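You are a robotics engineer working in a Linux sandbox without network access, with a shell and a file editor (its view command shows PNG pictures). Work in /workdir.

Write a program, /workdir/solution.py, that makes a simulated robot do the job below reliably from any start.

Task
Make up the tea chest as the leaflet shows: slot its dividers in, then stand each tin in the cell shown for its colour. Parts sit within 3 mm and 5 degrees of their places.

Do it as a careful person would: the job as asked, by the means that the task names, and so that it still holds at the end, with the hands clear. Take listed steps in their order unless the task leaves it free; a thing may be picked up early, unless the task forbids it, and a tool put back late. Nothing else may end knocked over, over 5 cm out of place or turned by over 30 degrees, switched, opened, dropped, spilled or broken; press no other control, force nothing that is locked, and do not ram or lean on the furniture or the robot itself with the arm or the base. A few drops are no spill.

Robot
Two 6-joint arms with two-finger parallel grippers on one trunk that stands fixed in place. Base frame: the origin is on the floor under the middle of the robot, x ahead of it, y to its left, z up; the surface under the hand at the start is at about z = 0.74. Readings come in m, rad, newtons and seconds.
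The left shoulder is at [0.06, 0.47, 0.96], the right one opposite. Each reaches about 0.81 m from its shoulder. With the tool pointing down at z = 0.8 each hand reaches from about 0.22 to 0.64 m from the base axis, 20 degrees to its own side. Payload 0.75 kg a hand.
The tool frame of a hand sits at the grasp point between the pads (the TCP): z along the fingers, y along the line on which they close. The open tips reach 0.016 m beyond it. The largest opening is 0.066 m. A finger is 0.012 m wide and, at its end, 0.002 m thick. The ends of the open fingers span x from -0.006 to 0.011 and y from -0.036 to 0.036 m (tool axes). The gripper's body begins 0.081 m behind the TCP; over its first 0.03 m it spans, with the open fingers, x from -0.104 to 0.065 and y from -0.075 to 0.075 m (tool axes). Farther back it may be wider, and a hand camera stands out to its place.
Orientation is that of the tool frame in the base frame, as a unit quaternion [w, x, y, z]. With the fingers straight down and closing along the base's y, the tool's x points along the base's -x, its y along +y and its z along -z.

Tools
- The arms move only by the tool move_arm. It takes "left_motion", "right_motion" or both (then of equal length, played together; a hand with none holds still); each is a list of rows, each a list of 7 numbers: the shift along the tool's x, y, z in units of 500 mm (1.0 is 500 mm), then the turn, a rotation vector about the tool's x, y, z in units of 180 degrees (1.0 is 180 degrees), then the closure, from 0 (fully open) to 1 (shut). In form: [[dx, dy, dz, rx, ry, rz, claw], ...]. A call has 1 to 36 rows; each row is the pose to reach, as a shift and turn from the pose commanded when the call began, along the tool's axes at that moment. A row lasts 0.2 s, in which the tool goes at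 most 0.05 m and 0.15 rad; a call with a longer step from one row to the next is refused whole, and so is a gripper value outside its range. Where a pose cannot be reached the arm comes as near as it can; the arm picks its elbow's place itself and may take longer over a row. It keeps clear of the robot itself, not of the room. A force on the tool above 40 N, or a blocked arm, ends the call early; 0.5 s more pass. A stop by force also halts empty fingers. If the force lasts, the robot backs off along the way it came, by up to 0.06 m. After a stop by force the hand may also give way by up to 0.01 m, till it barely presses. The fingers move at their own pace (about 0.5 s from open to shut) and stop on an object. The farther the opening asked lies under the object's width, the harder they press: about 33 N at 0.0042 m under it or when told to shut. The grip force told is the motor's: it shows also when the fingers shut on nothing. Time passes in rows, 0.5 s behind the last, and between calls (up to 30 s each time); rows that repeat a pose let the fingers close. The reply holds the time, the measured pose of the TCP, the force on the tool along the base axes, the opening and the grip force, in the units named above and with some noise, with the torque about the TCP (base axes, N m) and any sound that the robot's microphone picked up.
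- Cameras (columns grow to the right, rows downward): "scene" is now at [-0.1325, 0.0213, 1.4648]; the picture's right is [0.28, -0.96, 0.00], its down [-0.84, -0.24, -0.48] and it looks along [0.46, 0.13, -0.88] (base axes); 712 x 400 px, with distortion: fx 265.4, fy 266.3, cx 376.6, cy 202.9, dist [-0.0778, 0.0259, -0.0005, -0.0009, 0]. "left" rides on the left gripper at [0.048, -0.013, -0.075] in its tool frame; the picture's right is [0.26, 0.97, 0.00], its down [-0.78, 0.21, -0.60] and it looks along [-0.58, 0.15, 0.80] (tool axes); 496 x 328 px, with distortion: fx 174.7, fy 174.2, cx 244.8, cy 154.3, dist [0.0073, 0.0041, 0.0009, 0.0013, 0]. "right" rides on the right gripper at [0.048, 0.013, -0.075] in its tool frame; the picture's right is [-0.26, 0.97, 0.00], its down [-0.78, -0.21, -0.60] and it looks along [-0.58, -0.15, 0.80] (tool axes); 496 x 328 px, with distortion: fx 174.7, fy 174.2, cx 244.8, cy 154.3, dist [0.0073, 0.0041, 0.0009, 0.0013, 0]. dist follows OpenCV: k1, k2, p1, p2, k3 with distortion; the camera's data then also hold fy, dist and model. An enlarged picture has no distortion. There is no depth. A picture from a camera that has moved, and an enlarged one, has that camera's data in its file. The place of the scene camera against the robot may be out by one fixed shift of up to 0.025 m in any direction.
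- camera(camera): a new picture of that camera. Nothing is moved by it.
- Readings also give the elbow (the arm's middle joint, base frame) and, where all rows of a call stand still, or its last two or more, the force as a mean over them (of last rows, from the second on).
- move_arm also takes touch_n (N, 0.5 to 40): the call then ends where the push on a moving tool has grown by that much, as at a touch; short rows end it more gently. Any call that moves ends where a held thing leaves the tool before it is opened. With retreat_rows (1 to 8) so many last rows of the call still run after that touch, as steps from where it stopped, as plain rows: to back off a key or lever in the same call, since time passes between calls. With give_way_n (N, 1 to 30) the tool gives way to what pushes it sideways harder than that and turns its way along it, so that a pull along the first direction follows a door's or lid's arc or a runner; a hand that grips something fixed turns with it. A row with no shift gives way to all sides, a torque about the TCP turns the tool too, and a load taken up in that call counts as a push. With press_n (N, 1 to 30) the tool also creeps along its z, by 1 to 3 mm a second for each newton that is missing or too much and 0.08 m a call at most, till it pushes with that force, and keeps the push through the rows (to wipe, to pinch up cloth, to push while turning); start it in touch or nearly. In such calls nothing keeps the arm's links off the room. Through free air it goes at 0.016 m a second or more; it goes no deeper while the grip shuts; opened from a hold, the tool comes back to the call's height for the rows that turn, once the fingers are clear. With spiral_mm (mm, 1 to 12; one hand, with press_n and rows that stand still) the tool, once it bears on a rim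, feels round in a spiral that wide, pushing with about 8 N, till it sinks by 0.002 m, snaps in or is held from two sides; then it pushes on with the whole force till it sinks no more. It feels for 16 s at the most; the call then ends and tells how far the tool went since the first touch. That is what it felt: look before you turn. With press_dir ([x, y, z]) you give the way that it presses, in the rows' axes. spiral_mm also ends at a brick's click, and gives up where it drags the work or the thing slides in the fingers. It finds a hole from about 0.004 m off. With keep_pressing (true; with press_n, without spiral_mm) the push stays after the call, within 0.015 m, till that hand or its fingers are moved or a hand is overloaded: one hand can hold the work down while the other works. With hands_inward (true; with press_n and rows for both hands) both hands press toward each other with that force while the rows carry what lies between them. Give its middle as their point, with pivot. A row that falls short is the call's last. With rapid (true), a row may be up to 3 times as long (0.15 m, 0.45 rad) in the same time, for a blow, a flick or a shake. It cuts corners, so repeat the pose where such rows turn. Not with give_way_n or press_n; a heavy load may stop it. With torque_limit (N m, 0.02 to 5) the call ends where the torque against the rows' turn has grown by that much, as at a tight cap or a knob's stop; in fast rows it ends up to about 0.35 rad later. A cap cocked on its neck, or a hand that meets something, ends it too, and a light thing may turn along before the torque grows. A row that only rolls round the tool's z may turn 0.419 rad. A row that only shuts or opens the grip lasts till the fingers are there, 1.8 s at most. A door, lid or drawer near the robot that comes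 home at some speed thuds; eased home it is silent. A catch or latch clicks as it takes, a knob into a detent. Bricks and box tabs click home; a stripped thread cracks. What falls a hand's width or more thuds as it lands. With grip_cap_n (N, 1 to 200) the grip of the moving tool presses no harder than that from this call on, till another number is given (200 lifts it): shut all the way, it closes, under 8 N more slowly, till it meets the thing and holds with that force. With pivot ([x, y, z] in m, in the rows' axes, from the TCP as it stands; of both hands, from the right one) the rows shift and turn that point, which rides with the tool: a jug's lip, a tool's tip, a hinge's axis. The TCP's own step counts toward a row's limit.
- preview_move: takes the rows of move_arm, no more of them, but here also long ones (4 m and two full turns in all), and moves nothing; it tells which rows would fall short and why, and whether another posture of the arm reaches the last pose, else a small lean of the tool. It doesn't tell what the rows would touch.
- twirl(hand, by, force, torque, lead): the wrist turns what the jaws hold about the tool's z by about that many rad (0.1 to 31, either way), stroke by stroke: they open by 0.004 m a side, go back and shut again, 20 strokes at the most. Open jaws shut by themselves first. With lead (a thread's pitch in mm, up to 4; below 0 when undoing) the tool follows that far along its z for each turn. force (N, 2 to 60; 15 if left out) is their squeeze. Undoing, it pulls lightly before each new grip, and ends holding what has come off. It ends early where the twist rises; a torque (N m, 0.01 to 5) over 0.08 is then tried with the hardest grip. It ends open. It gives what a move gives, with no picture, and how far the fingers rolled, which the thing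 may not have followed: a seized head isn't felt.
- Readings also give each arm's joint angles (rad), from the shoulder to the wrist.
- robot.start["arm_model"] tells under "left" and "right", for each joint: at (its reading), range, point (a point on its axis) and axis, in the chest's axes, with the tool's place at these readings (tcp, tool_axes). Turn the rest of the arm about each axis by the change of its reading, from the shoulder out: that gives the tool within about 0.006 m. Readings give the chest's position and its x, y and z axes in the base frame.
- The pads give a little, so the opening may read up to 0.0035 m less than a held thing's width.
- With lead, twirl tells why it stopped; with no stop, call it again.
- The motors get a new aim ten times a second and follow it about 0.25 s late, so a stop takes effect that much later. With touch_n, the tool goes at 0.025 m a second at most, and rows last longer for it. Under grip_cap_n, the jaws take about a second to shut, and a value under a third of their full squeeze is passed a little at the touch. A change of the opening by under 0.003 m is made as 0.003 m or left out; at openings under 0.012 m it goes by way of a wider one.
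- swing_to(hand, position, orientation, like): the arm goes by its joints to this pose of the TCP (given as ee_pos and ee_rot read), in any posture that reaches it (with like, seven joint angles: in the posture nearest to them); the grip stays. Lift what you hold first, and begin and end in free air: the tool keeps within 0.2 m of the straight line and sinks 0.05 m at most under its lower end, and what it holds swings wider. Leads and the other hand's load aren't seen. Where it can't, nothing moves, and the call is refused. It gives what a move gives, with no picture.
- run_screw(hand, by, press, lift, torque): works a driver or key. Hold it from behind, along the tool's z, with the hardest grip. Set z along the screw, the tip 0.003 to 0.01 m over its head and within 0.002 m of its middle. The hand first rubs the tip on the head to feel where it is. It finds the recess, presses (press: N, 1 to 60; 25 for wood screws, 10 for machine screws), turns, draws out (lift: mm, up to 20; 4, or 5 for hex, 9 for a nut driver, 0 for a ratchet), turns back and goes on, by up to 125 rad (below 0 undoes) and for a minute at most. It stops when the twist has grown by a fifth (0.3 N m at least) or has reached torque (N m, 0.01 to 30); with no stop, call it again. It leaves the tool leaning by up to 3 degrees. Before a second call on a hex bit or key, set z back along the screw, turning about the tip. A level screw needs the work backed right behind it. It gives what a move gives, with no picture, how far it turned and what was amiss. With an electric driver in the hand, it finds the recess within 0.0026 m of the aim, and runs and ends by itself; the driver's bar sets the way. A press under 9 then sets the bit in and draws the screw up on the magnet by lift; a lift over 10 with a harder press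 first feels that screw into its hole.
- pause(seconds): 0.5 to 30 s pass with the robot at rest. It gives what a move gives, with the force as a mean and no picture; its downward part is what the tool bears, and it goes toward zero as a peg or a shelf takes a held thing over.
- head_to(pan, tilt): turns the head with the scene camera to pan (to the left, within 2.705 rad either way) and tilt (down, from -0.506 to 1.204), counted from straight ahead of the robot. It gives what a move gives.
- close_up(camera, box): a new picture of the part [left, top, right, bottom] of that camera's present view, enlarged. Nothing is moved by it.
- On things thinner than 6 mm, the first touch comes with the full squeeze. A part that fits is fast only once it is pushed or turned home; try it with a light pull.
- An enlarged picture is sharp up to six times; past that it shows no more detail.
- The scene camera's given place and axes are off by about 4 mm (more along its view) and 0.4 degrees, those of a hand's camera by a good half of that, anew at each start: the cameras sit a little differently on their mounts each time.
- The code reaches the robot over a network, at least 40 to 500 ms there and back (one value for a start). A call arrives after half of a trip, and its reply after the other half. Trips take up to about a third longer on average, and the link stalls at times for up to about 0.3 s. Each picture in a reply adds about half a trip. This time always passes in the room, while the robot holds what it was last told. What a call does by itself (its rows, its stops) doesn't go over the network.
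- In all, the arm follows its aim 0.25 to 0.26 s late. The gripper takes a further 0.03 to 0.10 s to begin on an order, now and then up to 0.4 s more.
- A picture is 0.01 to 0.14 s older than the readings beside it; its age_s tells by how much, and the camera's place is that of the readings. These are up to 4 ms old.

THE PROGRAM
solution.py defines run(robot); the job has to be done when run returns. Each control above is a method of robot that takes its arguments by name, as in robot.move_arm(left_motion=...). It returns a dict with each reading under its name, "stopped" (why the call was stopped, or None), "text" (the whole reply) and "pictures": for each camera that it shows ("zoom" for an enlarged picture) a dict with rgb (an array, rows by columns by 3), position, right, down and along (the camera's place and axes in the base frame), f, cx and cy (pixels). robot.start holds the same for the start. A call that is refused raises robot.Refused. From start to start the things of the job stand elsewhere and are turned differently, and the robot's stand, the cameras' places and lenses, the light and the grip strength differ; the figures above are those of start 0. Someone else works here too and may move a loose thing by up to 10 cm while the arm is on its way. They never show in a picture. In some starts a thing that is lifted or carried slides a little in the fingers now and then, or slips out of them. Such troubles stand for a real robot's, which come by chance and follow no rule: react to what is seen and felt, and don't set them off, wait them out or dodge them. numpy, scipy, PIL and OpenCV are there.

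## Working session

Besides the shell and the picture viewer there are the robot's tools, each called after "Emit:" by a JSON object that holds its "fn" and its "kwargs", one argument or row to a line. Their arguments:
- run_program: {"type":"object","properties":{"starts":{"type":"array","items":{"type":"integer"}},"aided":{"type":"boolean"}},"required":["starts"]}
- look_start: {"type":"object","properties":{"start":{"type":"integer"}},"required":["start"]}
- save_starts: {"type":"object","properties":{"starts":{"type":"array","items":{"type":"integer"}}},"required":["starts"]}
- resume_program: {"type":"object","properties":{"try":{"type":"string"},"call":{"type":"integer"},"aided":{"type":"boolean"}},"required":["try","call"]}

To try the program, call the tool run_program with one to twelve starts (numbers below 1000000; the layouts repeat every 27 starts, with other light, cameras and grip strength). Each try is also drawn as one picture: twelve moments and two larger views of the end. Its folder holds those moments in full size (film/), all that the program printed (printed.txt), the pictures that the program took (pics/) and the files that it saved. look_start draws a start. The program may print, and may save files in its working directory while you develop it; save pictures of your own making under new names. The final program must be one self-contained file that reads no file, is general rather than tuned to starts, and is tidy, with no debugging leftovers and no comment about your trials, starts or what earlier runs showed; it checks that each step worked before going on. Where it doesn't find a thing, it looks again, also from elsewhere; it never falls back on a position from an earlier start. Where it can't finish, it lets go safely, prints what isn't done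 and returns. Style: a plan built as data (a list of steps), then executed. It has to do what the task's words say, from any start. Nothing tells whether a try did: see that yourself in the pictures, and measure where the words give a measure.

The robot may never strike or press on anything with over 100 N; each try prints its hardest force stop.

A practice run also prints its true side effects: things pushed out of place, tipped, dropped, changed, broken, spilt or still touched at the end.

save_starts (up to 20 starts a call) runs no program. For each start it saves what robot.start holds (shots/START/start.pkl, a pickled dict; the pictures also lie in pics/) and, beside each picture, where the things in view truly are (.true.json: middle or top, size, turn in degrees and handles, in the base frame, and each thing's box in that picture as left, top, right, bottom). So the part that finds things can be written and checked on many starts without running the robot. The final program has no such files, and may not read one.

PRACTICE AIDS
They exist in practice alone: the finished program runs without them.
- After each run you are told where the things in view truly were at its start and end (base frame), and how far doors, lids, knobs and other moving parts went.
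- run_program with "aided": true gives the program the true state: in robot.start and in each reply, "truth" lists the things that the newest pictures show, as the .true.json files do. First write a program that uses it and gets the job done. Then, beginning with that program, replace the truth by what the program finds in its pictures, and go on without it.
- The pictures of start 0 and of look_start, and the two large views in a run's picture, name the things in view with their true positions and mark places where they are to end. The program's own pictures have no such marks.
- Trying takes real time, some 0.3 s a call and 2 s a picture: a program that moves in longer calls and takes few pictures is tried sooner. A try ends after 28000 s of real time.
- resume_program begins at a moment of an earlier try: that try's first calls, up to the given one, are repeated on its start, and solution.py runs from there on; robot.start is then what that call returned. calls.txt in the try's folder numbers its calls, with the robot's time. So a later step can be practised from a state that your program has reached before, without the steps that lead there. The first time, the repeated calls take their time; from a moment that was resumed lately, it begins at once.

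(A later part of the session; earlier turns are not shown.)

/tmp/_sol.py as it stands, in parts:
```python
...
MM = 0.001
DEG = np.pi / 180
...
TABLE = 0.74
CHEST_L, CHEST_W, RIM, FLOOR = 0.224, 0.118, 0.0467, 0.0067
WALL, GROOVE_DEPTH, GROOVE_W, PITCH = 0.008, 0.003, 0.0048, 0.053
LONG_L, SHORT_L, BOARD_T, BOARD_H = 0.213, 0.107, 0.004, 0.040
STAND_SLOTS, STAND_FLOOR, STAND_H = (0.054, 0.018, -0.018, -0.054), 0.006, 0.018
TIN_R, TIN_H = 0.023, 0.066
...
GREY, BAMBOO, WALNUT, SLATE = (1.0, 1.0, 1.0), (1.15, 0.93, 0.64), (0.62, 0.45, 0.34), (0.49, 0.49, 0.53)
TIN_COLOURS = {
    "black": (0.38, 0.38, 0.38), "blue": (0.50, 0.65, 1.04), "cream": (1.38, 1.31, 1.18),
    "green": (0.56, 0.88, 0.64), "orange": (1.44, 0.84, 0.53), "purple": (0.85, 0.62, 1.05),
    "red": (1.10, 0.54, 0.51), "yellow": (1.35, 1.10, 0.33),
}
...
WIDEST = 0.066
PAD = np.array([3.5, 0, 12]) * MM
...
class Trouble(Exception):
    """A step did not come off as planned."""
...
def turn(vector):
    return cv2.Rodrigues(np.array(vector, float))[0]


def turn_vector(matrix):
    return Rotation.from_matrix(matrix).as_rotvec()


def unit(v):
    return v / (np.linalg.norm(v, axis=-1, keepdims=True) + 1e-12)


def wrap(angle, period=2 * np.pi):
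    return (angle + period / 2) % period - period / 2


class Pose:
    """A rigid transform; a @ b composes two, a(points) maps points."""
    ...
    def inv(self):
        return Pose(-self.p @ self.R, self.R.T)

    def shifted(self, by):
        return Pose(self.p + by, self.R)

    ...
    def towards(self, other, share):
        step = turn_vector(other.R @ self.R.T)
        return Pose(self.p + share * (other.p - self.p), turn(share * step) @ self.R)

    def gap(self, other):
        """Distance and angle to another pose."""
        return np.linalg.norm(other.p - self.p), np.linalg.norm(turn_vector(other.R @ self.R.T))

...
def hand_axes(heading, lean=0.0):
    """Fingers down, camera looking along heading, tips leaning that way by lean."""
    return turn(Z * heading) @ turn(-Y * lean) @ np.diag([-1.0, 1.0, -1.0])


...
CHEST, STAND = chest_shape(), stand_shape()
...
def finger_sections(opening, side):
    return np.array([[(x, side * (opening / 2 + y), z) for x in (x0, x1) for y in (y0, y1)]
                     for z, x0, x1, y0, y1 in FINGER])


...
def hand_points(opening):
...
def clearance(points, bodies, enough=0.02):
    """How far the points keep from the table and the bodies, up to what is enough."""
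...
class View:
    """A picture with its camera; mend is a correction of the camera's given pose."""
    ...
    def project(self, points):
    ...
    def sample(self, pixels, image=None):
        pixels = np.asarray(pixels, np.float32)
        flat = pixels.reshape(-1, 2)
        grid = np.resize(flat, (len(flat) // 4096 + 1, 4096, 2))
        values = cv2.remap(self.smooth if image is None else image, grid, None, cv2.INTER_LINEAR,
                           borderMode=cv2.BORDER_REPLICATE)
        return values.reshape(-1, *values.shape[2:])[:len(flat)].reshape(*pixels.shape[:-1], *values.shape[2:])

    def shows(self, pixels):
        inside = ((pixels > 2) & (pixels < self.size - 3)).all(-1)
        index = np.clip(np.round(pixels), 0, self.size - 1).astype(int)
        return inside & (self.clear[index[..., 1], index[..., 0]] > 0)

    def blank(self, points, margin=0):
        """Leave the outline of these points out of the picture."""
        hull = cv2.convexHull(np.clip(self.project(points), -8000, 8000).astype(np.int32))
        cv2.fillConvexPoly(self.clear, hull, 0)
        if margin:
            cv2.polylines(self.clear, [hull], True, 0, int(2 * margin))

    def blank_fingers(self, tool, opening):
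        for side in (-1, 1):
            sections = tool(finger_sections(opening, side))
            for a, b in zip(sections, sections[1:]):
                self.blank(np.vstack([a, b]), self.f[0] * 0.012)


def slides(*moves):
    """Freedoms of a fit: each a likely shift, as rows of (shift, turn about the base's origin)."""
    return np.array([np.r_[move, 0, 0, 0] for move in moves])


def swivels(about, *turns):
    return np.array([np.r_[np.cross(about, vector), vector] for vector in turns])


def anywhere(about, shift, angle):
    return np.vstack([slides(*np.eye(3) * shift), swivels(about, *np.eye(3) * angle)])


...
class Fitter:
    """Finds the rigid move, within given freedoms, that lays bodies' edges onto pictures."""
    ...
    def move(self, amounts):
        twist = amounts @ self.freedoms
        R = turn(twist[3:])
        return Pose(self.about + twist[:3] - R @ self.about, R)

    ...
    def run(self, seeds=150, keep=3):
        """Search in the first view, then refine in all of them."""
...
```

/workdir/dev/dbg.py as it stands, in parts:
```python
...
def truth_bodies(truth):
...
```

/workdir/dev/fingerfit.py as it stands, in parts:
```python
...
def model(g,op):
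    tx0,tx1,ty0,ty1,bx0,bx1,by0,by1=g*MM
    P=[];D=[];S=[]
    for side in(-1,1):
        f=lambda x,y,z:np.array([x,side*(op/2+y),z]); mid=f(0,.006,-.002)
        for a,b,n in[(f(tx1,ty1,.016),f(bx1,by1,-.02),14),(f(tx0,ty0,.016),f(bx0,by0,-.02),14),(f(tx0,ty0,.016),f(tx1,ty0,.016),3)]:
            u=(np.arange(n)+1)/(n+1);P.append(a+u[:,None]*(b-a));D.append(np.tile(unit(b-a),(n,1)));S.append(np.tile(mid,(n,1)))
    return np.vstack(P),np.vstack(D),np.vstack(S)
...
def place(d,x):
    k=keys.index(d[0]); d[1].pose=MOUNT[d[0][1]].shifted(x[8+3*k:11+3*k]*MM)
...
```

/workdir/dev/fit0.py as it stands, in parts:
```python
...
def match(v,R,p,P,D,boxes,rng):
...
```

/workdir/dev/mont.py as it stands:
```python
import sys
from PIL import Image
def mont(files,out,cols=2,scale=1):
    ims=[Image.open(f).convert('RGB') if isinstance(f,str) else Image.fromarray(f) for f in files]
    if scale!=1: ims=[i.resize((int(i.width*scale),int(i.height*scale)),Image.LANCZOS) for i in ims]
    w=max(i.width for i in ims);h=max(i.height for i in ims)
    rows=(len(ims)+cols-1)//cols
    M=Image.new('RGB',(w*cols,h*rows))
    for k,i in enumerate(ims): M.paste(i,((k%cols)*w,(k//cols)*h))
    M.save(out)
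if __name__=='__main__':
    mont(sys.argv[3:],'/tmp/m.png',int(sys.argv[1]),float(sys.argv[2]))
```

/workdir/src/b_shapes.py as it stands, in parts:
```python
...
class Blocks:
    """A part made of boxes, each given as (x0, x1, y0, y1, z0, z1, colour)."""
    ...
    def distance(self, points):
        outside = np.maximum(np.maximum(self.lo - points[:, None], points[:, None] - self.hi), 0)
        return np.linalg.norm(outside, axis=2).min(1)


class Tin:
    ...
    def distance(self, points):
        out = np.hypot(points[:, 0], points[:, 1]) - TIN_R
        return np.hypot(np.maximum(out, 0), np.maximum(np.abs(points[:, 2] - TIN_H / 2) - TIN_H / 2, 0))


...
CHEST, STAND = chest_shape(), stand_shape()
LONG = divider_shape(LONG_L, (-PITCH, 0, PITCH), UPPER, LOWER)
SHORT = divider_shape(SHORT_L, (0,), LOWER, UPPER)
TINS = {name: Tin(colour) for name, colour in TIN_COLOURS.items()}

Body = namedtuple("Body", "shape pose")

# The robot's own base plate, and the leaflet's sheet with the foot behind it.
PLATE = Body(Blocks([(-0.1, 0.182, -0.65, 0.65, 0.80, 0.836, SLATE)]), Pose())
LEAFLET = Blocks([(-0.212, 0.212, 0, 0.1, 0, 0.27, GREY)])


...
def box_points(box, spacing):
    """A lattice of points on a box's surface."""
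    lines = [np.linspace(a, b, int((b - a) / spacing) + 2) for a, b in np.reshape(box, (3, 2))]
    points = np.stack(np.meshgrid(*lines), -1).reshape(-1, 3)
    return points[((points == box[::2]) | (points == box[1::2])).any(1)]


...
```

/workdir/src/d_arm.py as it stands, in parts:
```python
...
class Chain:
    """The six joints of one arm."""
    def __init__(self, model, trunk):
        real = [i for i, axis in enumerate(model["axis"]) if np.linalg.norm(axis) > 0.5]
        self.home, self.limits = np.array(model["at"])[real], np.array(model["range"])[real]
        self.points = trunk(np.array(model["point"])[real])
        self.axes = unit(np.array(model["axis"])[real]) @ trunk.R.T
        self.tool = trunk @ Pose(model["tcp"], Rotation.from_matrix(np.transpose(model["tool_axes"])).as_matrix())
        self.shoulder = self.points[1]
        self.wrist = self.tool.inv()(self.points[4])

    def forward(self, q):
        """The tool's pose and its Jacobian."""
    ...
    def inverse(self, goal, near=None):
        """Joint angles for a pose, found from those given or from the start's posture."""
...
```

View /tmp/m.png

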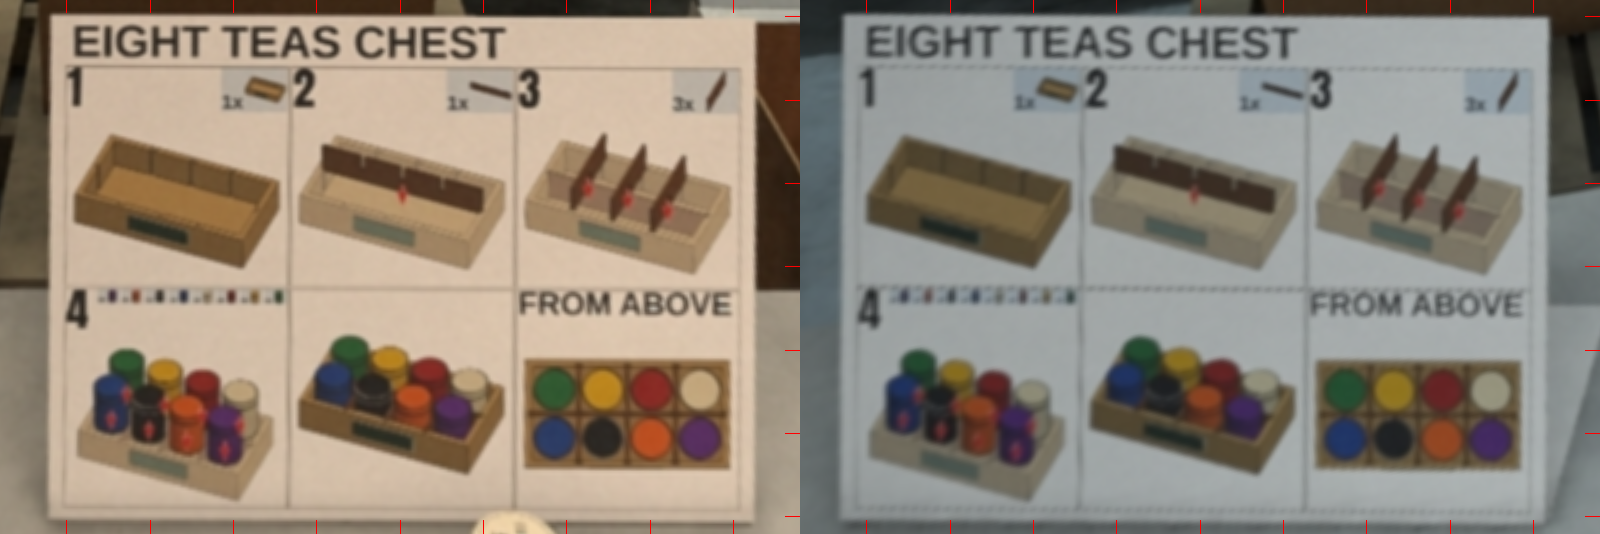

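```bash
cd /workdir && python - <<'E'
s=open('src/b_shapes.py').read()
s=s.replace('''LEAFLET = Blocks([(-0.212, 0.212, 0, 0.1, 0, 0.27, GREY)])
''','''SHEET = Pose(R=turn(X * 60 * DEG))
LEAFLET = Blocks([(-0.212, 0.212, 0.57 * z - 0.003, 0.19, z, z + 0.03, GREY) for z in np.arange(9) * 0.03])
''')
s=s.replace('''Body = namedtuple("Body", "shape pose")
''','''Body = namedtuple("Body", "shape pose")

# The cells as the leaflet's view from above lists them, and the dividers in their stand.
CELLS = [np.array([x, y, 0]) * PITCH for y in (0.5, -0.5) for x in (-1.5, -0.5, 0.5, 1.5)]
RACKED = [Body(shape, Pose((0, y, STAND_FLOOR))) for shape, y in zip((LONG, SHORT, SHORT, SHORT), STAND_SLOTS)]
''')
open('src/b_shapes.py','w').write(s)
E
cat > src/e_survey.py <<'E'
# ---------------------------------------------------------------- finding things by their colours

GRID_STEP = 0.003
GRID = np.stack(np.meshgrid(np.arange(0.09, 0.90, GRID_STEP), np.arange(-0.63, 0.66, GRID_STEP), [TABLE],
                            indexing="ij"), -1)[:, :, 0]
PALETTE = {"grey": GREY, "bamboo": BAMBOO, "walnut": WALNUT, "slate": SLATE, **TIN_COLOURS}
PANEL_MIDDLE, PANEL_SCALE = np.array([0.1353, 0.063, 0]), 0.55

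Found = namedtuple("Found", "score pose")


def tone(colour):
    """Redness and blueness against green, and brightness, as logarithms."""
    level = np.log(colour)
    return np.stack([level[..., 0] - level[..., 1], level[..., 2] - level[..., 1], level[..., 1]], -1)


def unlikeness(tones, colour):
    """How far the tones are from a colour in light or shade, in squared likely deviations."""
    wanted = tone(np.array(colour))
    strength, hue = np.linalg.norm(wanted[:2]), np.arctan2(wanted[1], wanted[0])
    off = tones[..., :2] - wanted[:2]
    along = off @ [np.cos(hue), np.sin(hue)] / (0.022 + 0.27 * strength)
    across = off @ [-np.sin(hue), np.cos(hue)] / (0.022 + 0.09 * strength)
    shade = 0.08 if colour == GREY else 0.25
    return along ** 2 + across ** 2 + ((tones[..., 2] - wanted[2] + shade) / (0.15 + shade)) ** 2


def ring(radius, height, count=8):
    angle = np.arange(count) * 2 * np.pi / count
    return np.c_[radius * np.cos(angle), radius * np.sin(angle), np.full(count, height)]


def frame(half_x, half_y, height):
    """Points round a rectangle."""
    return box_points(np.array([-half_x, half_x, -half_y, half_y, -1, 1]), 0.03)[1:] [:0] if False else np.array(
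        [(x * half_x, y * half_y, height) for x in np.linspace(-1, 1, 7) for y in np.linspace(-1, 1, 4)
         if abs(x) == 1 or abs(y) == 1])


class Survey:
    """Looks for things on the table in one picture."""

    def __init__(self, view):
        self.view = view
        table = view.project(GRID[60:190:4, 40:390:4].reshape(-1, 3))
        white = np.median(view.sample(table[view.shows(table)]), axis=0)
        self.tones = tone((view.smooth + 4) / (white + 4))
        odds = {name: np.exp(-0.5 * unlikeness(self.tones, colour)) for name, colour in PALETTE.items()}
        total = sum(odds.values()) + 0.002
        self.shares = {name: odd / total for name, odd in odds.items()}
        self.shares["black"] = self.shares["black"] + 0.5 * self.shares["slate"]
        self.shares["ink"] = 1 - self.shares["grey"]
        self.pixels = {}

    def share(self, name, points):
        """How much of these points shows that colour."""
        return self.view.sample(self.view.project(points), self.shares[name].astype(np.float32)).mean()

    def scan(self, name, inside, outside, yaws=(0.0,), allowed=True):
        """The place where that colour shows at the inside points and not at the outside ones."""
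        image = (self.shares[name] * self.view.clear).astype(np.float32)
        points = np.vstack([inside, outside])
        weights = np.r_[np.full(len(inside), 1 / len(inside)), np.full(len(outside), -1 / len(outside))]
        heights = np.round(points[:, 2] / 0.002).astype(int)
        layers = {}
        for height in set(heights):
            if height not in self.pixels:
                self.pixels[height] = self.view.project(GRID + Z * height * 0.002).astype(np.float32)
            layers[height] = np.pad(cv2.remap(image, self.pixels[height], None, cv2.INTER_LINEAR), 100)
        best = Found(-1.0, None)
        for yaw in yaws:
            total = np.zeros(GRID.shape[:2], np.float32)
            steps = np.round(points @ turn(Z * yaw).T / GRID_STEP).astype(int) + 100
            for (i, j, _), height, weight in zip(steps, heights, weights):
                total += np.float32(weight) * layers[height][i:i + len(total), j:j + total.shape[1]]
            total = cv2.GaussianBlur(total, (0, 0), 0.8) * allowed
            index = np.unravel_index(total.argmax(), total.shape)
            if total[index] > best.score:
                best = Found(total[index], Pose(GRID[index], turn(Z * yaw)))
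        return best

    def chest(self):
        a, b = CHEST_L / 2, CHEST_W / 2
        inside = np.vstack([frame(a - 0.005, b - 0.005, height) for height in (RIM, 0.004)])
        outside = np.vstack([frame(a + 0.007, b + 0.007, height) for height in (RIM, 0)])
        return self.scan("bamboo", inside, outside, np.arange(0, 180, 3) * DEG)

    def stand(self, dividers):
        inside, outside = [], []
        for shape, pose in dividers:
            half = shape.length / 2
            inside.append(pose([(x * (half - 0.005), 0, z) for x in np.linspace(-1, 1, 6) for z in (0.022, 0.034)]))
            outside.append(pose([(x * (half + 0.009), 0, z) for x in (-1, 1) for z in (0.022, 0.034)]))
            outside.append(pose([(x * half, 0, BOARD_H + 0.006) for x in (-0.8, 0, 0.8)]))
        return self.scan("walnut", np.vstack(inside), np.vstack(outside), np.arange(0, 360, 4) * DEG)

    def tin(self, colour, allowed):
        inside = np.vstack([ring(0.017, TIN_H), ring(0.013, 0.044, 4), ring(0.013, 0.022, 4), ring(0.013, 0.004, 4)])
        return self.scan(colour, inside, ring(0.033, TIN_H, 12), allowed=allowed)

    def leaflet(self):
        a, b = PANEL_SCALE * CHEST_L / 2, PANEL_SCALE * CHEST_W / 2
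        figures = [(x + dx, y - dx / 3, 0) for x, y in ((-0.136, 0.192), (-0.136, 0.075), (0, 0.066))
                   for dx in (-0.033, 0, 0.033)]
        paper = [(x, y, 0) for x in (-0.206, -0.071) for y in (0.075, 0.11, 0.16, 0.22)]
        inside = np.vstack([PANEL_MIDDLE + frame(a - 0.004, b - 0.004, 0), figures])
        outside = np.vstack([PANEL_MIDDLE + frame(a + 0.006, b + 0.006, 0), paper])
        return self.scan("ink", SHEET(inside), SHEET(outside), np.arange(-140, -39, 2.5) * DEG)

    def layout(self, leaflet):
        """The colour that the leaflet's view from above shows in each cell, and how well they all match."""
        discs = [leaflet(SHEET(PANEL_MIDDLE + PANEL_SCALE * cell + ring(0.005, 0))) for cell in CELLS]
        tones = np.median(self.view.sample(self.view.project(discs), self.tones.astype(np.float32)), axis=1)
        inks = np.array([tone(np.array(colour)) for colour in TIN_COLOURS.values()]) - [0, 0, 0.35]
        misses = np.linalg.norm((tones[:, None] - inks) * [1, 0.6, 0.4], axis=2)
        cells, chosen = linear_sum_assignment(misses)
        return [list(TIN_COLOURS)[k] for k in chosen], misses[cells, chosen].max()
E
python - <<'E'
s=open('/workdir/src/e_survey.py').read()
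s=s.replace('''    return box_points(np.array([-half_x, half_x, -half_y, half_y, -1, 1]), 0.03)[1:] [:0] if False else np.array(
        [(x * half_x, y * half_y, height) for x in np.linspace(-1, 1, 7) for y in np.linspace(-1, 1, 4)
         if abs(x) == 1 or abs(y) == 1])''','''    return np.array([(x * half_x, y * half_y, height) for x in np.linspace(-1, 1, 7) for y in np.linspace(-1, 1, 4)
                     if abs(x) == 1 or abs(y) == 1])''')
open('/workdir/src/e_survey.py','w').write(s)
E
cat > dev/sv.py <<'E'
import sys,time; sys.path.insert(0,'dev')
from dbg import *
for s in range(12):
    log=pickle.load(open(f'runs/010_start{s}/log.pkl','rb'))
    v=View(log[-2][2]['pictures']['zoom']); v2=View(log[-1][2]['pictures']['zoom']); B=truth_bodies([t for e in(log[0],log[-3]) for t in e[2]['truth']])
    t0=time.time()
    S=Survey(v); c=S.chest(); C=B['chest'].pose
    f=Fitter([v],[Body(CHEST,c.pose)],np.vstack([anywhere(c.pose.p,.005,.3*DEG),swivels(c.pose.p,Z*2*DEG),slides(unit(c.pose.p-v.pose.p)*.02)])).run()
    seen=f.move@c.pose
    o=f'{s} chest {c.score:.2f} {f.score:.2f} {wrap(c.pose.yaw-C.yaw,np.pi)/DEG:.1f} {wrap(seen.yaw-C.yaw,np.pi)/DEG:.1f} {(seen.p-C.p)*1000}'
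    for w in(v,v2): w.pose=w.pose.shifted(C.p-seen.p)
    v.blank(box_points(PLATE.shape.spans[0].ravel()*[0,1,1,1,1,1],1))
    S=Survey(v); S2=Survey(v2); l=S2.leaflet(); lay,m=S2.layout(l.pose)
    o+=f' leaf {l.score:.2f} {l.pose.p[:2]} {l.pose.yaw/DEG:.0f} {"".join(x[0]+x[2] for x in lay)} {m:.2f}'
    st=S.stand(RACKED); P=B['long'].pose
    o+=f' stand {st.score:.2f} {(st.pose(RACKED[0].pose.p)-P.p)[:2]*1000} {wrap(st.pose.yaw-P.yaw)/DEG:.0f}\n   '
    ok=LEAFLET.distance(l.pose.inv()(GRID.reshape(-1,3))).reshape(GRID.shape[:2])>.02
    for n in TINS:
        r=S.tin(n,ok); o+=f' {n[:3]} {r.score:.2f}/{np.linalg.norm(r.pose.p-B[n].pose.p)*1000:.0f}'
    print(o,f'{time.time()-t0:.1f}s')
E
python dev/sv.py
```

```text
0 chest 0.45 0.85 1.0 -0.2 [-7.54  9.83  6.22] leaf 0.81 [0.69 0.03] -98 geylrdcebubaoapr 0.31 stand 0.76 [-2.82  0.38] -0
    bla 0.48/1 blu 0.80/1 cre 0.51/8 gre 0.74/4 ora 0.61/4 pur 0.79/3 red 0.77/4 yel 0.81/4 1.4s
1 chest 0.50 0.90 0.0 0.1 [-13.48  -1.66  13.73] leaf 0.67 [ 0.64 -0.11] -90 geylrdcebubaoapr 0.31 stand 0.61 [-4.23  0.  ] 1
    bla 0.55/4 blu 0.73/4 cre 0.60/5 gre 0.75/2 ora 0.67/3 pur 0.78/4 red 0.77/1 yel 0.75/2 1.3s
2 chest 0.52 0.85 2.0 0.8 [-6.4  -3.8  15.05] leaf 0.53 [0.7 0.1] -95 geylrdcebubaoapr 0.29 stand 0.69 [-3.3  -1.64] -1
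    bla 0.49/3 blu 0.74/0 cre 0.65/1 gre 0.74/2 ora 0.75/2 pur 0.80/2 red 0.78/3 yel 0.76/3 1.3s
3 chest 0.51 0.88 1.0 -0.2 [-3.13 14.26  8.23] leaf 0.62 [0.64 0.16] -90 geylrdcebubaoapr 0.31 stand 0.67 [-1.3   1.64] 2
    bla 0.48/4 blu 0.72/4 cre 0.70/1 gre 0.76/2 ora 0.68/2 pur 0.78/3 red 0.77/2 yel 0.78/1 1.2s
4 chest 0.67 0.88 0.0 0.1 [ 3.44 -4.57  1.17] leaf 0.79 [0.65 0.19] -92 geylrdcebubaoapr 0.32 stand 0.74 [0.97 1.88] 2
    bla 0.52/1 blu 0.75/1 cre 0.69/1 gre 0.75/1 ora 0.72/2 pur 0.76/2 red 0.74/4 yel 0.80/4 1.2s
5 chest 0.67 0.86 1.0 -0.1 [8.45 6.25 6.53] leaf 0.79 [ 0.59 -0.02] -98 geylrdcebubaoapr 0.35 stand 0.72 [-1.3  -2.36] 1
    bla 0.49/3 blu 0.76/2 cre 0.66/3 gre 0.66/7 ora 0.75/4 pur 0.78/1 red 0.80/2 yel 0.80/2 1.2s
6 chest 0.49 0.82 3.0 0.7 [ 1.26 -8.   11.26] leaf 0.74 [ 0.66 -0.1 ] -85 geylrdcebubaoapr 0.27 stand 0.68 [-3.93 -1.77] -1
    bla 0.47/5 blu 0.76/1 cre 0.65/2 gre 0.75/1 ora 0.73/1 pur 0.79/3 red 0.79/0 yel 0.81/2 1.3s
7 chest 0.52 0.84 0.0 -0.6 [10.87 -3.03  2.32] leaf 0.78 [0.66 0.11] -92 geylrdcebubaoapr 0.31 stand 0.76 [2.97 3.12] 2
    bla 0.46/2 blu 0.79/3 cre 0.65/2 gre 0.78/2 ora 0.71/1 pur 0.79/2 red 0.83/2 yel 0.80/1 1.2s
8 chest 0.46 0.88 1.0 0.3 [-1.83 15.42  9.3 ] leaf 0.64 [0.65 0.02] -90 geylrdcebubaoapr 0.34 stand 0.72 [-0.82 -1.38] 1
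    bla 0.53/7 blu 0.74/1 cre 0.64/4 gre 0.74/3 ora 0.63/1 pur 0.76/2 red 0.80/2 yel 0.73/4 1.4s
9 chest 0.48 0.80 -1.0 -0.3 [10.54 16.11 10.02] leaf 0.64 [0.61 0.23] -108 geylrdcebubaoapr 0.34 stand 0.65 [ 0.53 -0.33] 2
    bla 0.37/2 blu 0.74/2 cre 0.69/3 gre 0.75/1 ora 0.72/2 pur 0.80/4 red 0.75/7 yel 0.80/3 1.2s
10 chest 0.50 0.84 2.0 0.6 [-8.2  10.25 15.72] leaf 0.76 [0.63 0.18] -90 geylrdcebubaoapr 0.33 stand 0.64 [-2.93 -2.23] -1
    bla 0.54/1 blu 0.69/4 cre 0.69/3 gre 0.73/3 ora 0.67/1 pur 0.77/3 red 0.78/1 yel 0.81/2 1.3s
11 chest 0.52 0.85 0.0 -0.5 [11.05 -9.94  9.9 ] leaf 0.78 [ 0.69 -0.05] -92 geylrdcebubaoapr 0.33 stand 0.58 [-6.23 -4.8 ] 1
    bla 0.56/4 blu 0.73/4 cre 0.60/2 gre 0.78/4 ora 0.64/7 pur 0.79/3 red 0.79/4 yel 0.75/5 1.3s
```

```bash
cd /workdir
cat >> src/d_arm.py <<'E'


def finger_outline(opening):
    """Points on the fingertips' outline as their own camera sees it, and points just inside them."""
    edge, inner = [], []
    for side in (-1, 1):
        tip, root = finger_sections(opening, side)[:2]
        for a, b, count in ((tip[3], root[3], 14), (tip[0], root[0], 14), (tip[0], tip[2], 3)):
            points = np.linspace(a, b, count + 2)[1:-1]
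            edge.append(np.stack([points, points + MM * unit(b - a)], 1))
            inner += [(tip.mean(0) + root.mean(0)) / 2] * count
    return np.vstack(edge), np.array(inner)


MOUNTS = {"left": Pose((0.0477, -0.0127, -0.0747), turn((-0.54377, -0.41822, 1.26341))),
          "right": Pose((0.0477, 0.0127, -0.0747), turn((-0.44843, -0.58231, 1.75917)))}
REACH = 0.592


class Arm:
    """One arm with its hand and camera. Poses are true ones: the readings' errors are taken out."""

    def __init__(self, robot, side):
        self.robot, self.side = robot, side
        trunk = Pose(robot.start["chest position"], np.transpose(robot.start["chest axes"]))
        self.chain = Chain(robot.start["arm_model"][side], trunk)
        self.rest = Pose(self.chain.shoulder + [0.19, np.copysign(0.08, self.chain.shoulder[1]), 0.12], hand_axes(0))
        self.mount, self.offsets = MOUNTS[side], np.zeros(6)
        self.q, self.aim, self.adrift, self.resting = self.chain.home, self.chain.home, True, False
        self.leads = np.array([[-6, -18, -4, -2, -3, -4], [6, 0, 10, 2, 3, 4]]) * 0.001
        self.claw, self.opening = 0.0, WIDEST
        self.held, self.hold = None, None

    @property
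    def tool(self):
        return self.chain.forward(self.q + self.offsets)[0]

    def read(self, reply):
        quaternion = np.roll(reply[self.side + "_ee_rot"], -1)
        pose = Pose(reply[self.side + "_ee_pos"], Rotation.from_quat(quaternion).as_matrix())
        self.q = self.chain.inverse(pose, np.array(reply[self.side + "_joint angles"])[self.chain.real])
        self.opening = reply[self.side + "_opening"]

    def look(self):
        view = View(self.robot.camera(camera=self.side)["pictures"][self.side])
        self.q = self.chain.inverse(view.pose @ MOUNTS[self.side].inv(), self.q)
        view.pose = self.tool @ self.mount
        view.blank_fingers(self.tool, self.opening)
        return view

    def find_mount(self, view):
        """Works out where the camera sits from the outline of its own fingers."""
        edge, inner = (self.tool(points) for points in finger_outline(self.opening))
        pixels = view.project(edge)
        normal = unit(pixels[:, 1] - pixels[:, 0])[:, ::-1] * [-1, 1]
        normal *= np.sign(((pixels[:, 0] - view.project(inner)) * normal).sum(1))[:, None]
        grey, best = view.smooth.mean(2), np.zeros(3)
        lattice = np.stack(np.meshgrid(*[np.arange(-10, 11)] * 3), -1).reshape(-1, 3) * [1, 1, 2] @ view.pose.R.T
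        for step, probe, full in ((0.7 * MM, 1.5, 40), (0.12 * MM, 0.8, 120)):
            shifts = best + lattice * step
            pixels = view.project(edge[:, 0] - shifts[:, None])
            rise = view.sample(pixels + probe * normal, grey) - view.sample(pixels - probe * normal, grey)
            best = shifts[np.tanh(rise / full).mean(1).argmax()]
        self.mount = self.mount.shifted(best @ self.tool.R)
        view.pose = self.tool @ self.mount

    def strain(self, goal):
        """How awkward a pose is for the arm; infinite where it is out of reach."""
        stretch = self.chain.stretch(goal)
        if not 0.2 < stretch < REACH:
            return np.inf
        q = self.chain.inverse(goal)
        if (q < self.chain.limits[:, 0] + 0.25).any() or (q > self.chain.limits[:, 1] - 0.25).any() or q[4] < 0.2:
            return np.inf
        return (max(stretch - 0.5, 0) / 0.06) ** 2 + 0.12 * q[5] ** 2 + 0.5 * q[3] ** 2

    def send(self, aims):
        """Commands the joints through these angles, in as few calls as the rows allow."""
        while aims:
            back, rows = self.chain.forward(self.aim)[0].inv(), []
            for aim in aims[:36]:
                step = back @ self.chain.forward(aim)[0]
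                if rows and np.linalg.norm(turn_vector(step.R)) > 2.6:
                    break
                rows.append([*(step.p / 0.5), *(turn_vector(step.R) / np.pi), self.claw])
            reply = self.robot.move_arm(**{self.side + "_motion": np.array(rows).tolist()})
            self.aim, aims, self.resting = aims[len(rows) - 1], aims[len(rows):], False
            self.read(reply)
            if reply["stopped"] or np.abs(self.aim - self.q).max() > 0.15:
                self.aim, self.adrift = self.q, True
                raise Trouble(f"the {self.side} arm was stopped: {reply['stopped']}")

    def play(self, path, free=True):
        """Takes the joints along a path, each commanded ahead by what its friction holds it back."""
        at, lead, aims = self.q, self.aim - self.q, []
        way, run = np.zeros(6), np.zeros(6)
        for q in path:
            moving = np.abs(q - at) > 0.001
            now = np.where(moving, np.sign(q - at), way)
            run, way = np.where(now == way, run, 0) + moving * np.abs(q - at), now
            wanted = np.where(moving, np.where(way > 0, self.leads[1], self.leads[0]), lead)
            if np.abs(wanted - lead).max() > 0.006 and np.abs(q - at).max() < 0.04:
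                aims.append(at + wanted)
            at, lead = np.where(moving, q, at), wanted
            aims.append(at + lead)
        self.send(aims)
        if free and not self.adrift:
            rate = np.where(run > 0.006, 0.6, 0.3)
            self.leads += rate * (self.aim - self.q - self.leads) * np.array([way < 0, way > 0])

    def follow(self, *goals, pace=0.012, free=True):
        """Moves the tool in straight lines through the goals."""
        here, q, path = self.tool, self.q + self.offsets, []
        for goal in goals:
            far, angle = here.gap(goal)
            count = int(max(far / pace, angle / min(4 * pace, 0.1))) + 1
            for k in range(1, count + 1):
                q = self.chain.inverse(here.towards(goal, k / count), q)
                path.append(q - self.offsets)
            here = goal
        self.play(path, free)

    def route(self, start, goal):
        """Poses along the straight line to a goal, the hand turning the way that the wrist can."""
        first, last = self.chain.inverse(start), self.chain.inverse(goal)
        count = int(max(start.gap(goal)[0] / 0.035, np.abs(last - first)[[0, 3, 4, 5]].sum() / 0.11)) + 1
        return [Pose(start.p + share * (goal.p - start.p), self.chain.forward(first + share * (last - first))[0].R)
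                for share in np.arange(1, count + 1) / count]

    def travel(self, goal):
        self.follow(*self.route(self.tool, goal), pace=0.04)

    def settle(self, goal, point, within=0.4 * MM):
        """Trims the pose till that point of the tool frame is where the goal has it."""
        weights = 1 / np.array([0.3 * MM, 0.3 * MM, 1.2 * MM, 0.6 * DEG, 0.6 * DEG, 0.15 * DEG])
        for _ in range(4):
            tool, jacobian = self.chain.forward(self.q + self.offsets)
            miss = np.r_[goal(point) - tool(point), turn_vector(goal.R @ tool.R.T)]
            if np.linalg.norm(miss[:2]) < within and np.abs(miss * weights)[2:].max() < 1.5:
                return
            jacobian[:3] += np.cross(jacobian[3:].T, tool.R @ point).T
            trims = []
            for use in ([], [0], [1], [2], [0, 1], [0, 2], [1, 2], [0, 1, 2]):
                trim = np.zeros(6)
                trim[use + [3, 4, 5]] = np.linalg.lstsq((jacobian * weights[:, None])[:, use + [3, 4, 5]],
                                                        miss * weights, rcond=None)[0]
                trims.append((np.linalg.norm((jacobian @ trim - miss) * weights) ** 2 + 1.5 * len(use), trim))
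            self.play([self.q + min(trims, key=lambda t: t[0])[1]])

    def grip(self, opening):
        self.claw = 1 - opening / WIDEST
        self.send([self.aim] * 2)

    def park(self):
        """Takes the arm out of the way; a swing by the joints pins down what is commanded."""
        if not self.resting and self.aim is not self.chain.home:
            self.travel(self.rest)
        if self.adrift:
            quaternion = np.roll(Rotation.from_matrix(self.rest.R).as_quat(), 1)
            self.aim = self.chain.inverse(self.rest)
            self.read(self.robot.swing_to(hand=self.side, position=self.rest.p.tolist(), orientation=quaternion.tolist()))
        self.adrift, self.resting = False, True
E
python - <<'E'
s=open('/workdir/src/d_arm.py').read()
s=s.replace('''        real = [i for i, axis in enumerate(model["axis"]) if np.linalg.norm(axis) > 0.5]''','''        self.real = real = [i for i, axis in enumerate(model["axis"]) if np.linalg.norm(axis) > 0.5]''')
open('/workdir/src/d_arm.py','w').write(s)
E
cat > src/f_plan.py <<'E'
# ---------------------------------------------------------------- choosing grasps

Hold = namedtuple("Hold", "pose cost")
Leg = namedtuple("Leg", "cost arm hold source target")
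Handling = namedtuple("Handling", "holds spins width pick_opening release_opening")

LEANS = np.array([0, 10, 20, 29, 37]) * DEG
CARRY = FLOOR + TIN_H + 0.014


def hold_at(point, lean, cost=0.0):
    """A part's pose in the tool frame with the pads at that point of it."""
    R = hand_axes(0, lean)
    return Hold(Pose(point - R @ PAD, R).inv(), cost + (lean / (20 * DEG)) ** 2)


def divider_handling(offsets):
    holds = [hold_at(np.array([x, 0, BOARD_H - 0.009]), lean, cost) for x, cost in offsets for lean in LEANS]
    return Handling(holds, (0, np.pi), BOARD_T, 0.024, 0.016)


TIN_HANDLING = Handling([hold_at(Z * (TIN_H - 0.014), lean) for lean in LEANS], np.arange(24) * 15 * DEG,
                        2 * TIN_R, WIDEST, 0.054)
HANDLING = {LONG: divider_handling([(-0.015, 0), (0.015, 0), (-0.035, 0.7), (0.035, 0.7)]),
            SHORT: divider_handling([(-0.022, 0), (0.024, 0.2), (-0.038, 0.7), (0.038, 0.7)]),
            **dict.fromkeys(TINS.values(), TIN_HANDLING)}


def spun(pose, angle):
    return pose @ Pose(R=turn(Z * angle))


def carried(pose):
    """The pose of a part lifted to where it passes over everything."""
    return pose.shifted(Z * (TABLE + CARRY - pose.p[2]))


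def stance(arm, pose, hold, spins, opening, obstacles):
    """The easiest of a part's like poses for the arm to hold it in, with its cost."""
    best, points = (np.inf, None), hand_points(opening)
    options = [spun(pose, spin) for spin in spins]
    for option in sorted(options, key=lambda option: arm.chain.stretch(option @ hold.inv())):
        low, high = option @ hold.inv(), carried(option) @ hold.inv()
        cost = arm.strain(high)
        if cost < best[0] and np.isfinite(arm.strain(low)):
            room = min(clearance(tool(points), obstacles) for tool in (low, high))
            if room > MM and cost + 4 * MM / room < best[0]:
                best = cost + 4 * MM / room, option
    return best


def best_leg(arms, shape, source, target, obstacles):
    """The easiest way for one arm to take a part from source to target."""
    handling, best = HANDLING[shape], Leg(np.inf, None, None, None, None)
    for hold in sorted(handling.holds, key=lambda hold: hold.cost):
        for arm in arms:
            if hold.cost < best.cost:
                taking, start = stance(arm, source, hold.pose, handling.spins, handling.pick_opening, obstacles)
                if hold.cost + taking < best.cost:
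                    leaving, end = stance(arm, target, hold.pose, handling.spins, handling.release_opening, obstacles)
                    if hold.cost + taking + leaving < best.cost:
                        best = Leg(hold.cost + taking + leaving, arm, hold.pose, start, end)
    return best


def free_spots(arms, near, obstacles, count=3):
    """Clear places on the table that these arms reach with ease."""
    spots = GRID[40:170:5, 60:380:5].reshape(-1, 3)
    room = np.min([shape.distance(pose.inv()(spots + Z * height))
                   for shape, pose in obstacles for height in (0.015, 0.06)], axis=0)
    far = np.max([np.linalg.norm((spots - arm.chain.shoulder)[:, :2], axis=1) for arm in arms], axis=0)
    cost = np.maximum(far, 0.5) + 0.15 * np.linalg.norm(spots - near, axis=1) - 0.7 * np.minimum(room, 0.075)
    chosen = []
    for k in np.argsort(cost):
        if room[k] > TIN_R + 0.02 and all(np.linalg.norm(spots[k] - spot.p) > 0.06 for spot in chosen):
            chosen.append(Pose(spots[k]))
        if len(chosen) == count:
            break
    return chosen


def first_leg(arms, shape, source, target, obstacles):
    """The way straight to the target or, where that is too hard, the way to a stop on the table."""
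    best = best_leg(arms, shape, source, target, obstacles)
    if best.cost > 5.5 and isinstance(shape, Tin):
        for first in arms:
            for second in arms:
                for spot in free_spots((first, second), target.p, obstacles):
                    leg = best_leg([first], shape, source, spot, obstacles)
                    if leg.cost + 2 < best.cost:
                        total = leg.cost + 2 + best_leg([second], shape, spot, target, obstacles).cost
                        best = leg._replace(cost=total) if total < best.cost else best
    if not np.isfinite(best.cost):
        raise Trouble("no arm has a clear way to take it there")
    return best


def hardship(arms, shape, place, chests):
    """For each pose of the chest, how hard the place in it is to reach."""
    handling = HANDLING[shape]
    spins = (np.arange(4) * 90 + [[30], [45], [60]]).ravel() * DEG if isinstance(shape, Tin) else handling.spins
    raised = place.shifted(Z * (CARRY - place.p[2]))
    wrists = np.array([(spun(raised, spin) @ hold.pose.inv())(arms[0].chain.wrist)
                       for hold in handling.holds for spin in spins])
    costs = np.repeat([hold.cost for hold in handling.holds], len(spins))
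    shoulders = np.array([[chest.inv()(arm.chain.shoulder) for arm in arms] for chest in chests])
    stretch = np.linalg.norm(shoulders[:, :, None] - wrists, axis=3)
    total = costs + (np.maximum(stretch - 0.5, 0) / 0.06) ** 2 + np.maximum(stretch - REACH + 0.004, 0) / 0.002
    return total.min((1, 2))
E
cat > dev/pl.py <<'E'
import sys,time; sys.path.insert(0,'dev')
from dbg import *
LAY='green yellow red cream blue black orange purple'.split()
class R: pass
for s in map(int,sys.argv[1:]):
    d=pickle.load(open(f'shots/{s}/start.pkl','rb')); r=R(); r.start=d
    T=[]
    for f in glob.glob(f'shots/{s}/pics/*.true.json'):
        j=json.load(open(f)); T+=j if isinstance(j,list) else j['things']
    for f in glob.glob(f'runs/*_start{s}/log.pkl')[-1:]:
        T+=[t for e in pickle.load(open(f,'rb'))[:7] for t in e[2].get('truth',[])]
    B=truth_bodies({t['name']:t for t in T}.values()); arms=[Arm(r,'left'),Arm(r,'right')]
    st=B['long'].pose@RACKED[0].pose.inv(); B={k:v for k,v in B.items() if k in TINS or k=='chest'}; B['stand']=Body(STAND,st); B['plate']=PLATE
    for k,b in enumerate(RACKED): B[k]=Body(b.shape,st@b.pose)
    C=B['chest'].pose; t0=time.time()
    steps=[(0,Pose(Z*FLOOR))]+[(k+1,Pose((x*PITCH,0,FLOOR),turn(Z*np.pi/2))) for k,x in enumerate((-1,0,1))]
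    tins=[(n,Pose(c+Z*FLOOR)) for n,c in zip(LAY,CELLS)]
    H={n:hardship(arms if n in TINS else arms[:1],TINS[n] if n in TINS else B[n].shape,p,[C])[0] for n,p in steps+tins}
    o=f'{s} H {np.array(list(H.values())).round(1)}\n   '
    for n,p in steps+sorted(tins,key=lambda t:-H[t[0]]):
        if n not in B: o+=f'{n}? ';continue
        sh,src=B.pop(n); o+=f' {str(n)[:3]}:'
        try:
          for _ in range(3):
            l=first_leg(arms,sh,src,C@p,list(B.values())); lean=np.degrees(np.arccos(min(1,-l.hold.R[2,2])))
            o+=f'{l.arm.side[0]}{lean:.0f}({l.cost:.1f})'; src=l.target
            if np.linalg.norm(src.p-(C@p).p)<.001: break
        except Trouble: o+='XXX'
        B[n]=Body(sh,C@p)
    print(o,f'{time.time()-t0:.0f}s',flush=True)
E
python dev/pl.py 0 1 2 3 4 5 6 7 > /tmp/a.txt 2>&1 & python dev/pl.py 8 9 10 11 12 13 14 15 16 > /tmp/b.txt 2>&1; wait; cat /tmp/a.txt /tmp/b.txt
```

```text
0 H [40.7  3.3  2.8  2.4  5.2  2.9  1.3  0.4  3.4  3.   1.7  0.6]
    0:XXX 1:l37(5.9) 2:l29(4.1) 3:l20(3.2) gre:XXX blu:r0(7.3)l29(4.7) bla:r29(4.3) yel:r29(4.3) ora:r20(2.4) red:r20(2.4) pur:r10(1.4) cre:r20(2.0) 9s
1 H [0.3 9.4 0.8 0.  0.  0.1 0.2 0.  0.3 0.5 0.3 0. ]
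    0:l10(0.9) 1:XXX 2:l0(1.8) 3:l0(0.9) bla:r10(1.6) ora:r20(2.1) blu:l29(3.6) red:r10(1.2) yel:r10(1.1) gre:r10(1.1) cre:r20(2.2) pur:r0(4.4)l10(1.7) 8s
2 H [0.  0.  0.  0.3 0.  0.2 0.4 1.2 0.  0.  0.1 0.4]
    0:l0(1.0) 1:l0(1.0) 2:l0(1.1) 3:l10(1.4) cre:l37(5.0) red:r0(3.9)l10(1.3) pur:r29(4.5) yel:r10(4.1)l10(1.1) ora:r20(5.0)l10(1.2) gre:l37(5.4) blu:l20(2.3) bla:l29(4.3) 15s
3 H [0.  0.  0.  0.  0.2 0.  0.  0.  0.5 0.1 0.  0. ]
    0:l0(0.8) 1:l0(1.1) 2:l0(1.0) 3:l0(1.0) blu:l20(3.4) gre:l10(1.5) bla:r20(2.6) yel:r10(3.6) red:r29(3.9) cre:r0(4.4)l10(2.0) ora:r0(4.8)l10(2.4) pur:r20(5.5)l0(1.3) 17s
4 H [0.9 0.2 0.5 1.3 0.  0.3 0.7 1.3 0.  0.3 0.7 1.3]
    0:l10(1.8) 1:l0(1.2) 2:l10(1.4) 3:l10(2.2) cre:r20(3.4) pur:r20(2.9) red:l37(5.0) ora:r10(1.5) yel:r20(3.2) bla:l10(2.7) gre:l0(0.8) blu:r37(5.3) 3s
5 H [0.1 0.  0.  0.3 0.  0.  0.1 0.4 0.1 0.3 0.6 1.2]
    0:l0(0.9) 1:l0(0.8) 2:l0(0.9) 3:l10(1.1) pur:r0(4.6)l20(2.1) ora:r29(4.8) cre:l20(2.9) bla:r20(3.2) red:r0(3.7)l10(1.2) blu:r20(2.1) gre:l0(1.0) yel:r10(4.7)l0(1.6) 15s
6 H [2.9 1.9 1.3 0.8 1.2 1.4 1.  0.6 1.5 2.8 2.1 1.6]
    0:XXX 1:l20(2.9) 2:l10(2.1) 3:l10(1.4) bla:l29(3.7) ora:r0(5.7)l20(3.3) pur:r10(5.4)l20(2.7) blu:r20(2.4) yel:r20(3.7) gre:r29(3.5) red:r0(4.6)l10(1.9) cre:r0(4.2)l10(1.5) 18s
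7 H [1.6 6.3 2.3 0.7 0.3 1.  1.  0.3 1.1 1.8 1.5 0.7]
    0:l20(2.6) 1:XXX 2:l20(3.6) 3:l10(1.7) bla:XXX ora:r29(4.5) blu:r20(2.7) yel:r10(1.8) red:r29(4.4) pur:r0(4.2)l10(1.5) gre:r10(1.2) cre:r29(5.3) 7s
8 H [0.2 0.3 0.1 0.  0.  0.1 0.  0.  0.  0.4 0.4 0.3]
    0:l0(1.1) 1:l10(1.2) 2:l0(1.0) 3:l0(0.9) bla:r10(1.1) ora:r20(2.2) pur:r29(3.9) yel:r0(2.1) gre:r20(2.3) red:r10(4.1) cre:r0(5.5)l10(1.5) blu:l29(4.9) 6s
9 H [0. 0. 0. 0. 0. 0. 0. 0. 0. 0. 0. 0.]
    0:l0(0.6) 1:l0(1.0) 2:l0(1.0) 3:l0(1.0) cre:l20(1.9) pur:r20(2.0) gre:r0(3.6)l0(0.9) yel:r10(4.0)l0(0.9) red:l29(3.7) blu:r29(7.0)l0(1.0) bla:r29(5.1) ora:r29(4.6) 12s
10 H [0.  0.  0.  0.2 0.  0.1 0.3 0.9 0.  0.  0.  0.3]
    0:l0(0.9) 1:l0(1.0) 2:l0(1.0) 3:l0(1.2) cre:l10(1.9) red:r29(3.8) pur:r20(2.1) yel:r0(3.7)l0(1.1) ora:r29(4.6) gre:r29(6.7)l0(0.8) blu:l29(3.8) bla:r0(4.3)l0(1.6) 15s
11 H [ 2.   1.3  3.7 21.2  1.   1.7  1.1  0.4  0.4  1.   0.3  0. ]
    0:l20(2.8) 1:l10(2.2) 2:XXX 3:XXX yel:r37(5.4) red:r20(1.9) gre:r29(4.5) bla:r10(1.8) blu:l29(3.7) cre:r10(1.2) ora:r10(1.1) pur:r10(1.1) 3s
12 H [0.8 0.4 0.3 0.2 0.5 0.3 0.2 0.1 1.5 1.2 0.9 0.8]
    0:l0(1.8) 1:l10(1.4) 2:l10(1.2) 3:l0(1.1) blu:r20(3.5) bla:l10(2.4) ora:r10(5.9)l20(2.3) pur:r0(4.7)l20(2.3) gre:r29(4.2) yel:r10(4.4)l10(1.4) red:l10(1.2) cre:l10(3.1) 15s
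13 H [2.8 0.9 1.5 2.6 0.5 1.1 1.6 2.7 0.5 1.3 2.5 4.1]
    0:l29(5.4) 1:l10(1.9) 2:l20(2.8) 3:l29(4.4) pur:r37(6.0) cre:r0(6.0)l29(3.5) ora:r20(3.4) red:r10(5.9)l20(2.5) bla:r20(2.1) yel:r29(4.5) gre:r20(2.1) blu:r10(1.4) 15s
14 H [ 1.3  0.7  2.6 17.8  0.4  0.2  0.   0.   0.2  0.   0.   0. ]
    0:l20(2.1) 1:l10(1.6) 2:r37(6.8) 3:r29(4.2) gre:l20(2.3) blu:r10(1.6) yel:r0(1.0) red:r20(2.8) cre:r0(0.7) bla:r10(1.4) ora:r10(1.1) pur:r10(1.2) 3s
15 H [0.  0.  0.  0.  0.  0.  0.1 0.4 0.  0.  0.  0. ]
    0:l0(0.8) 1:l0(0.9) 2:l0(0.9) 3:l0(0.9) cre:l20(2.0) red:XXX pur:r20(3.2) gre:r0(3.6)l0(0.9) yel:r0(3.6)l0(1.0) blu:r10(3.6)l0(0.9) bla:r20(6.2)l0(1.3) ora:r20(5.3)l0(1.4) 19s
16 H [0.  0.  0.  0.6 0.  0.1 0.5 0.3 0.  0.  0.3 0.1]
    0:l0(0.9) 1:l0(1.1) 2:l0(1.1) 3:l10(1.8) red:r29(4.4) cre:r10(1.1) ora:r10(1.5) pur:r10(1.1) yel:r20(3.2) gre:r10(4.1)l0(0.9) blu:r37(6.1) bla:l10(2.3) 7s
```

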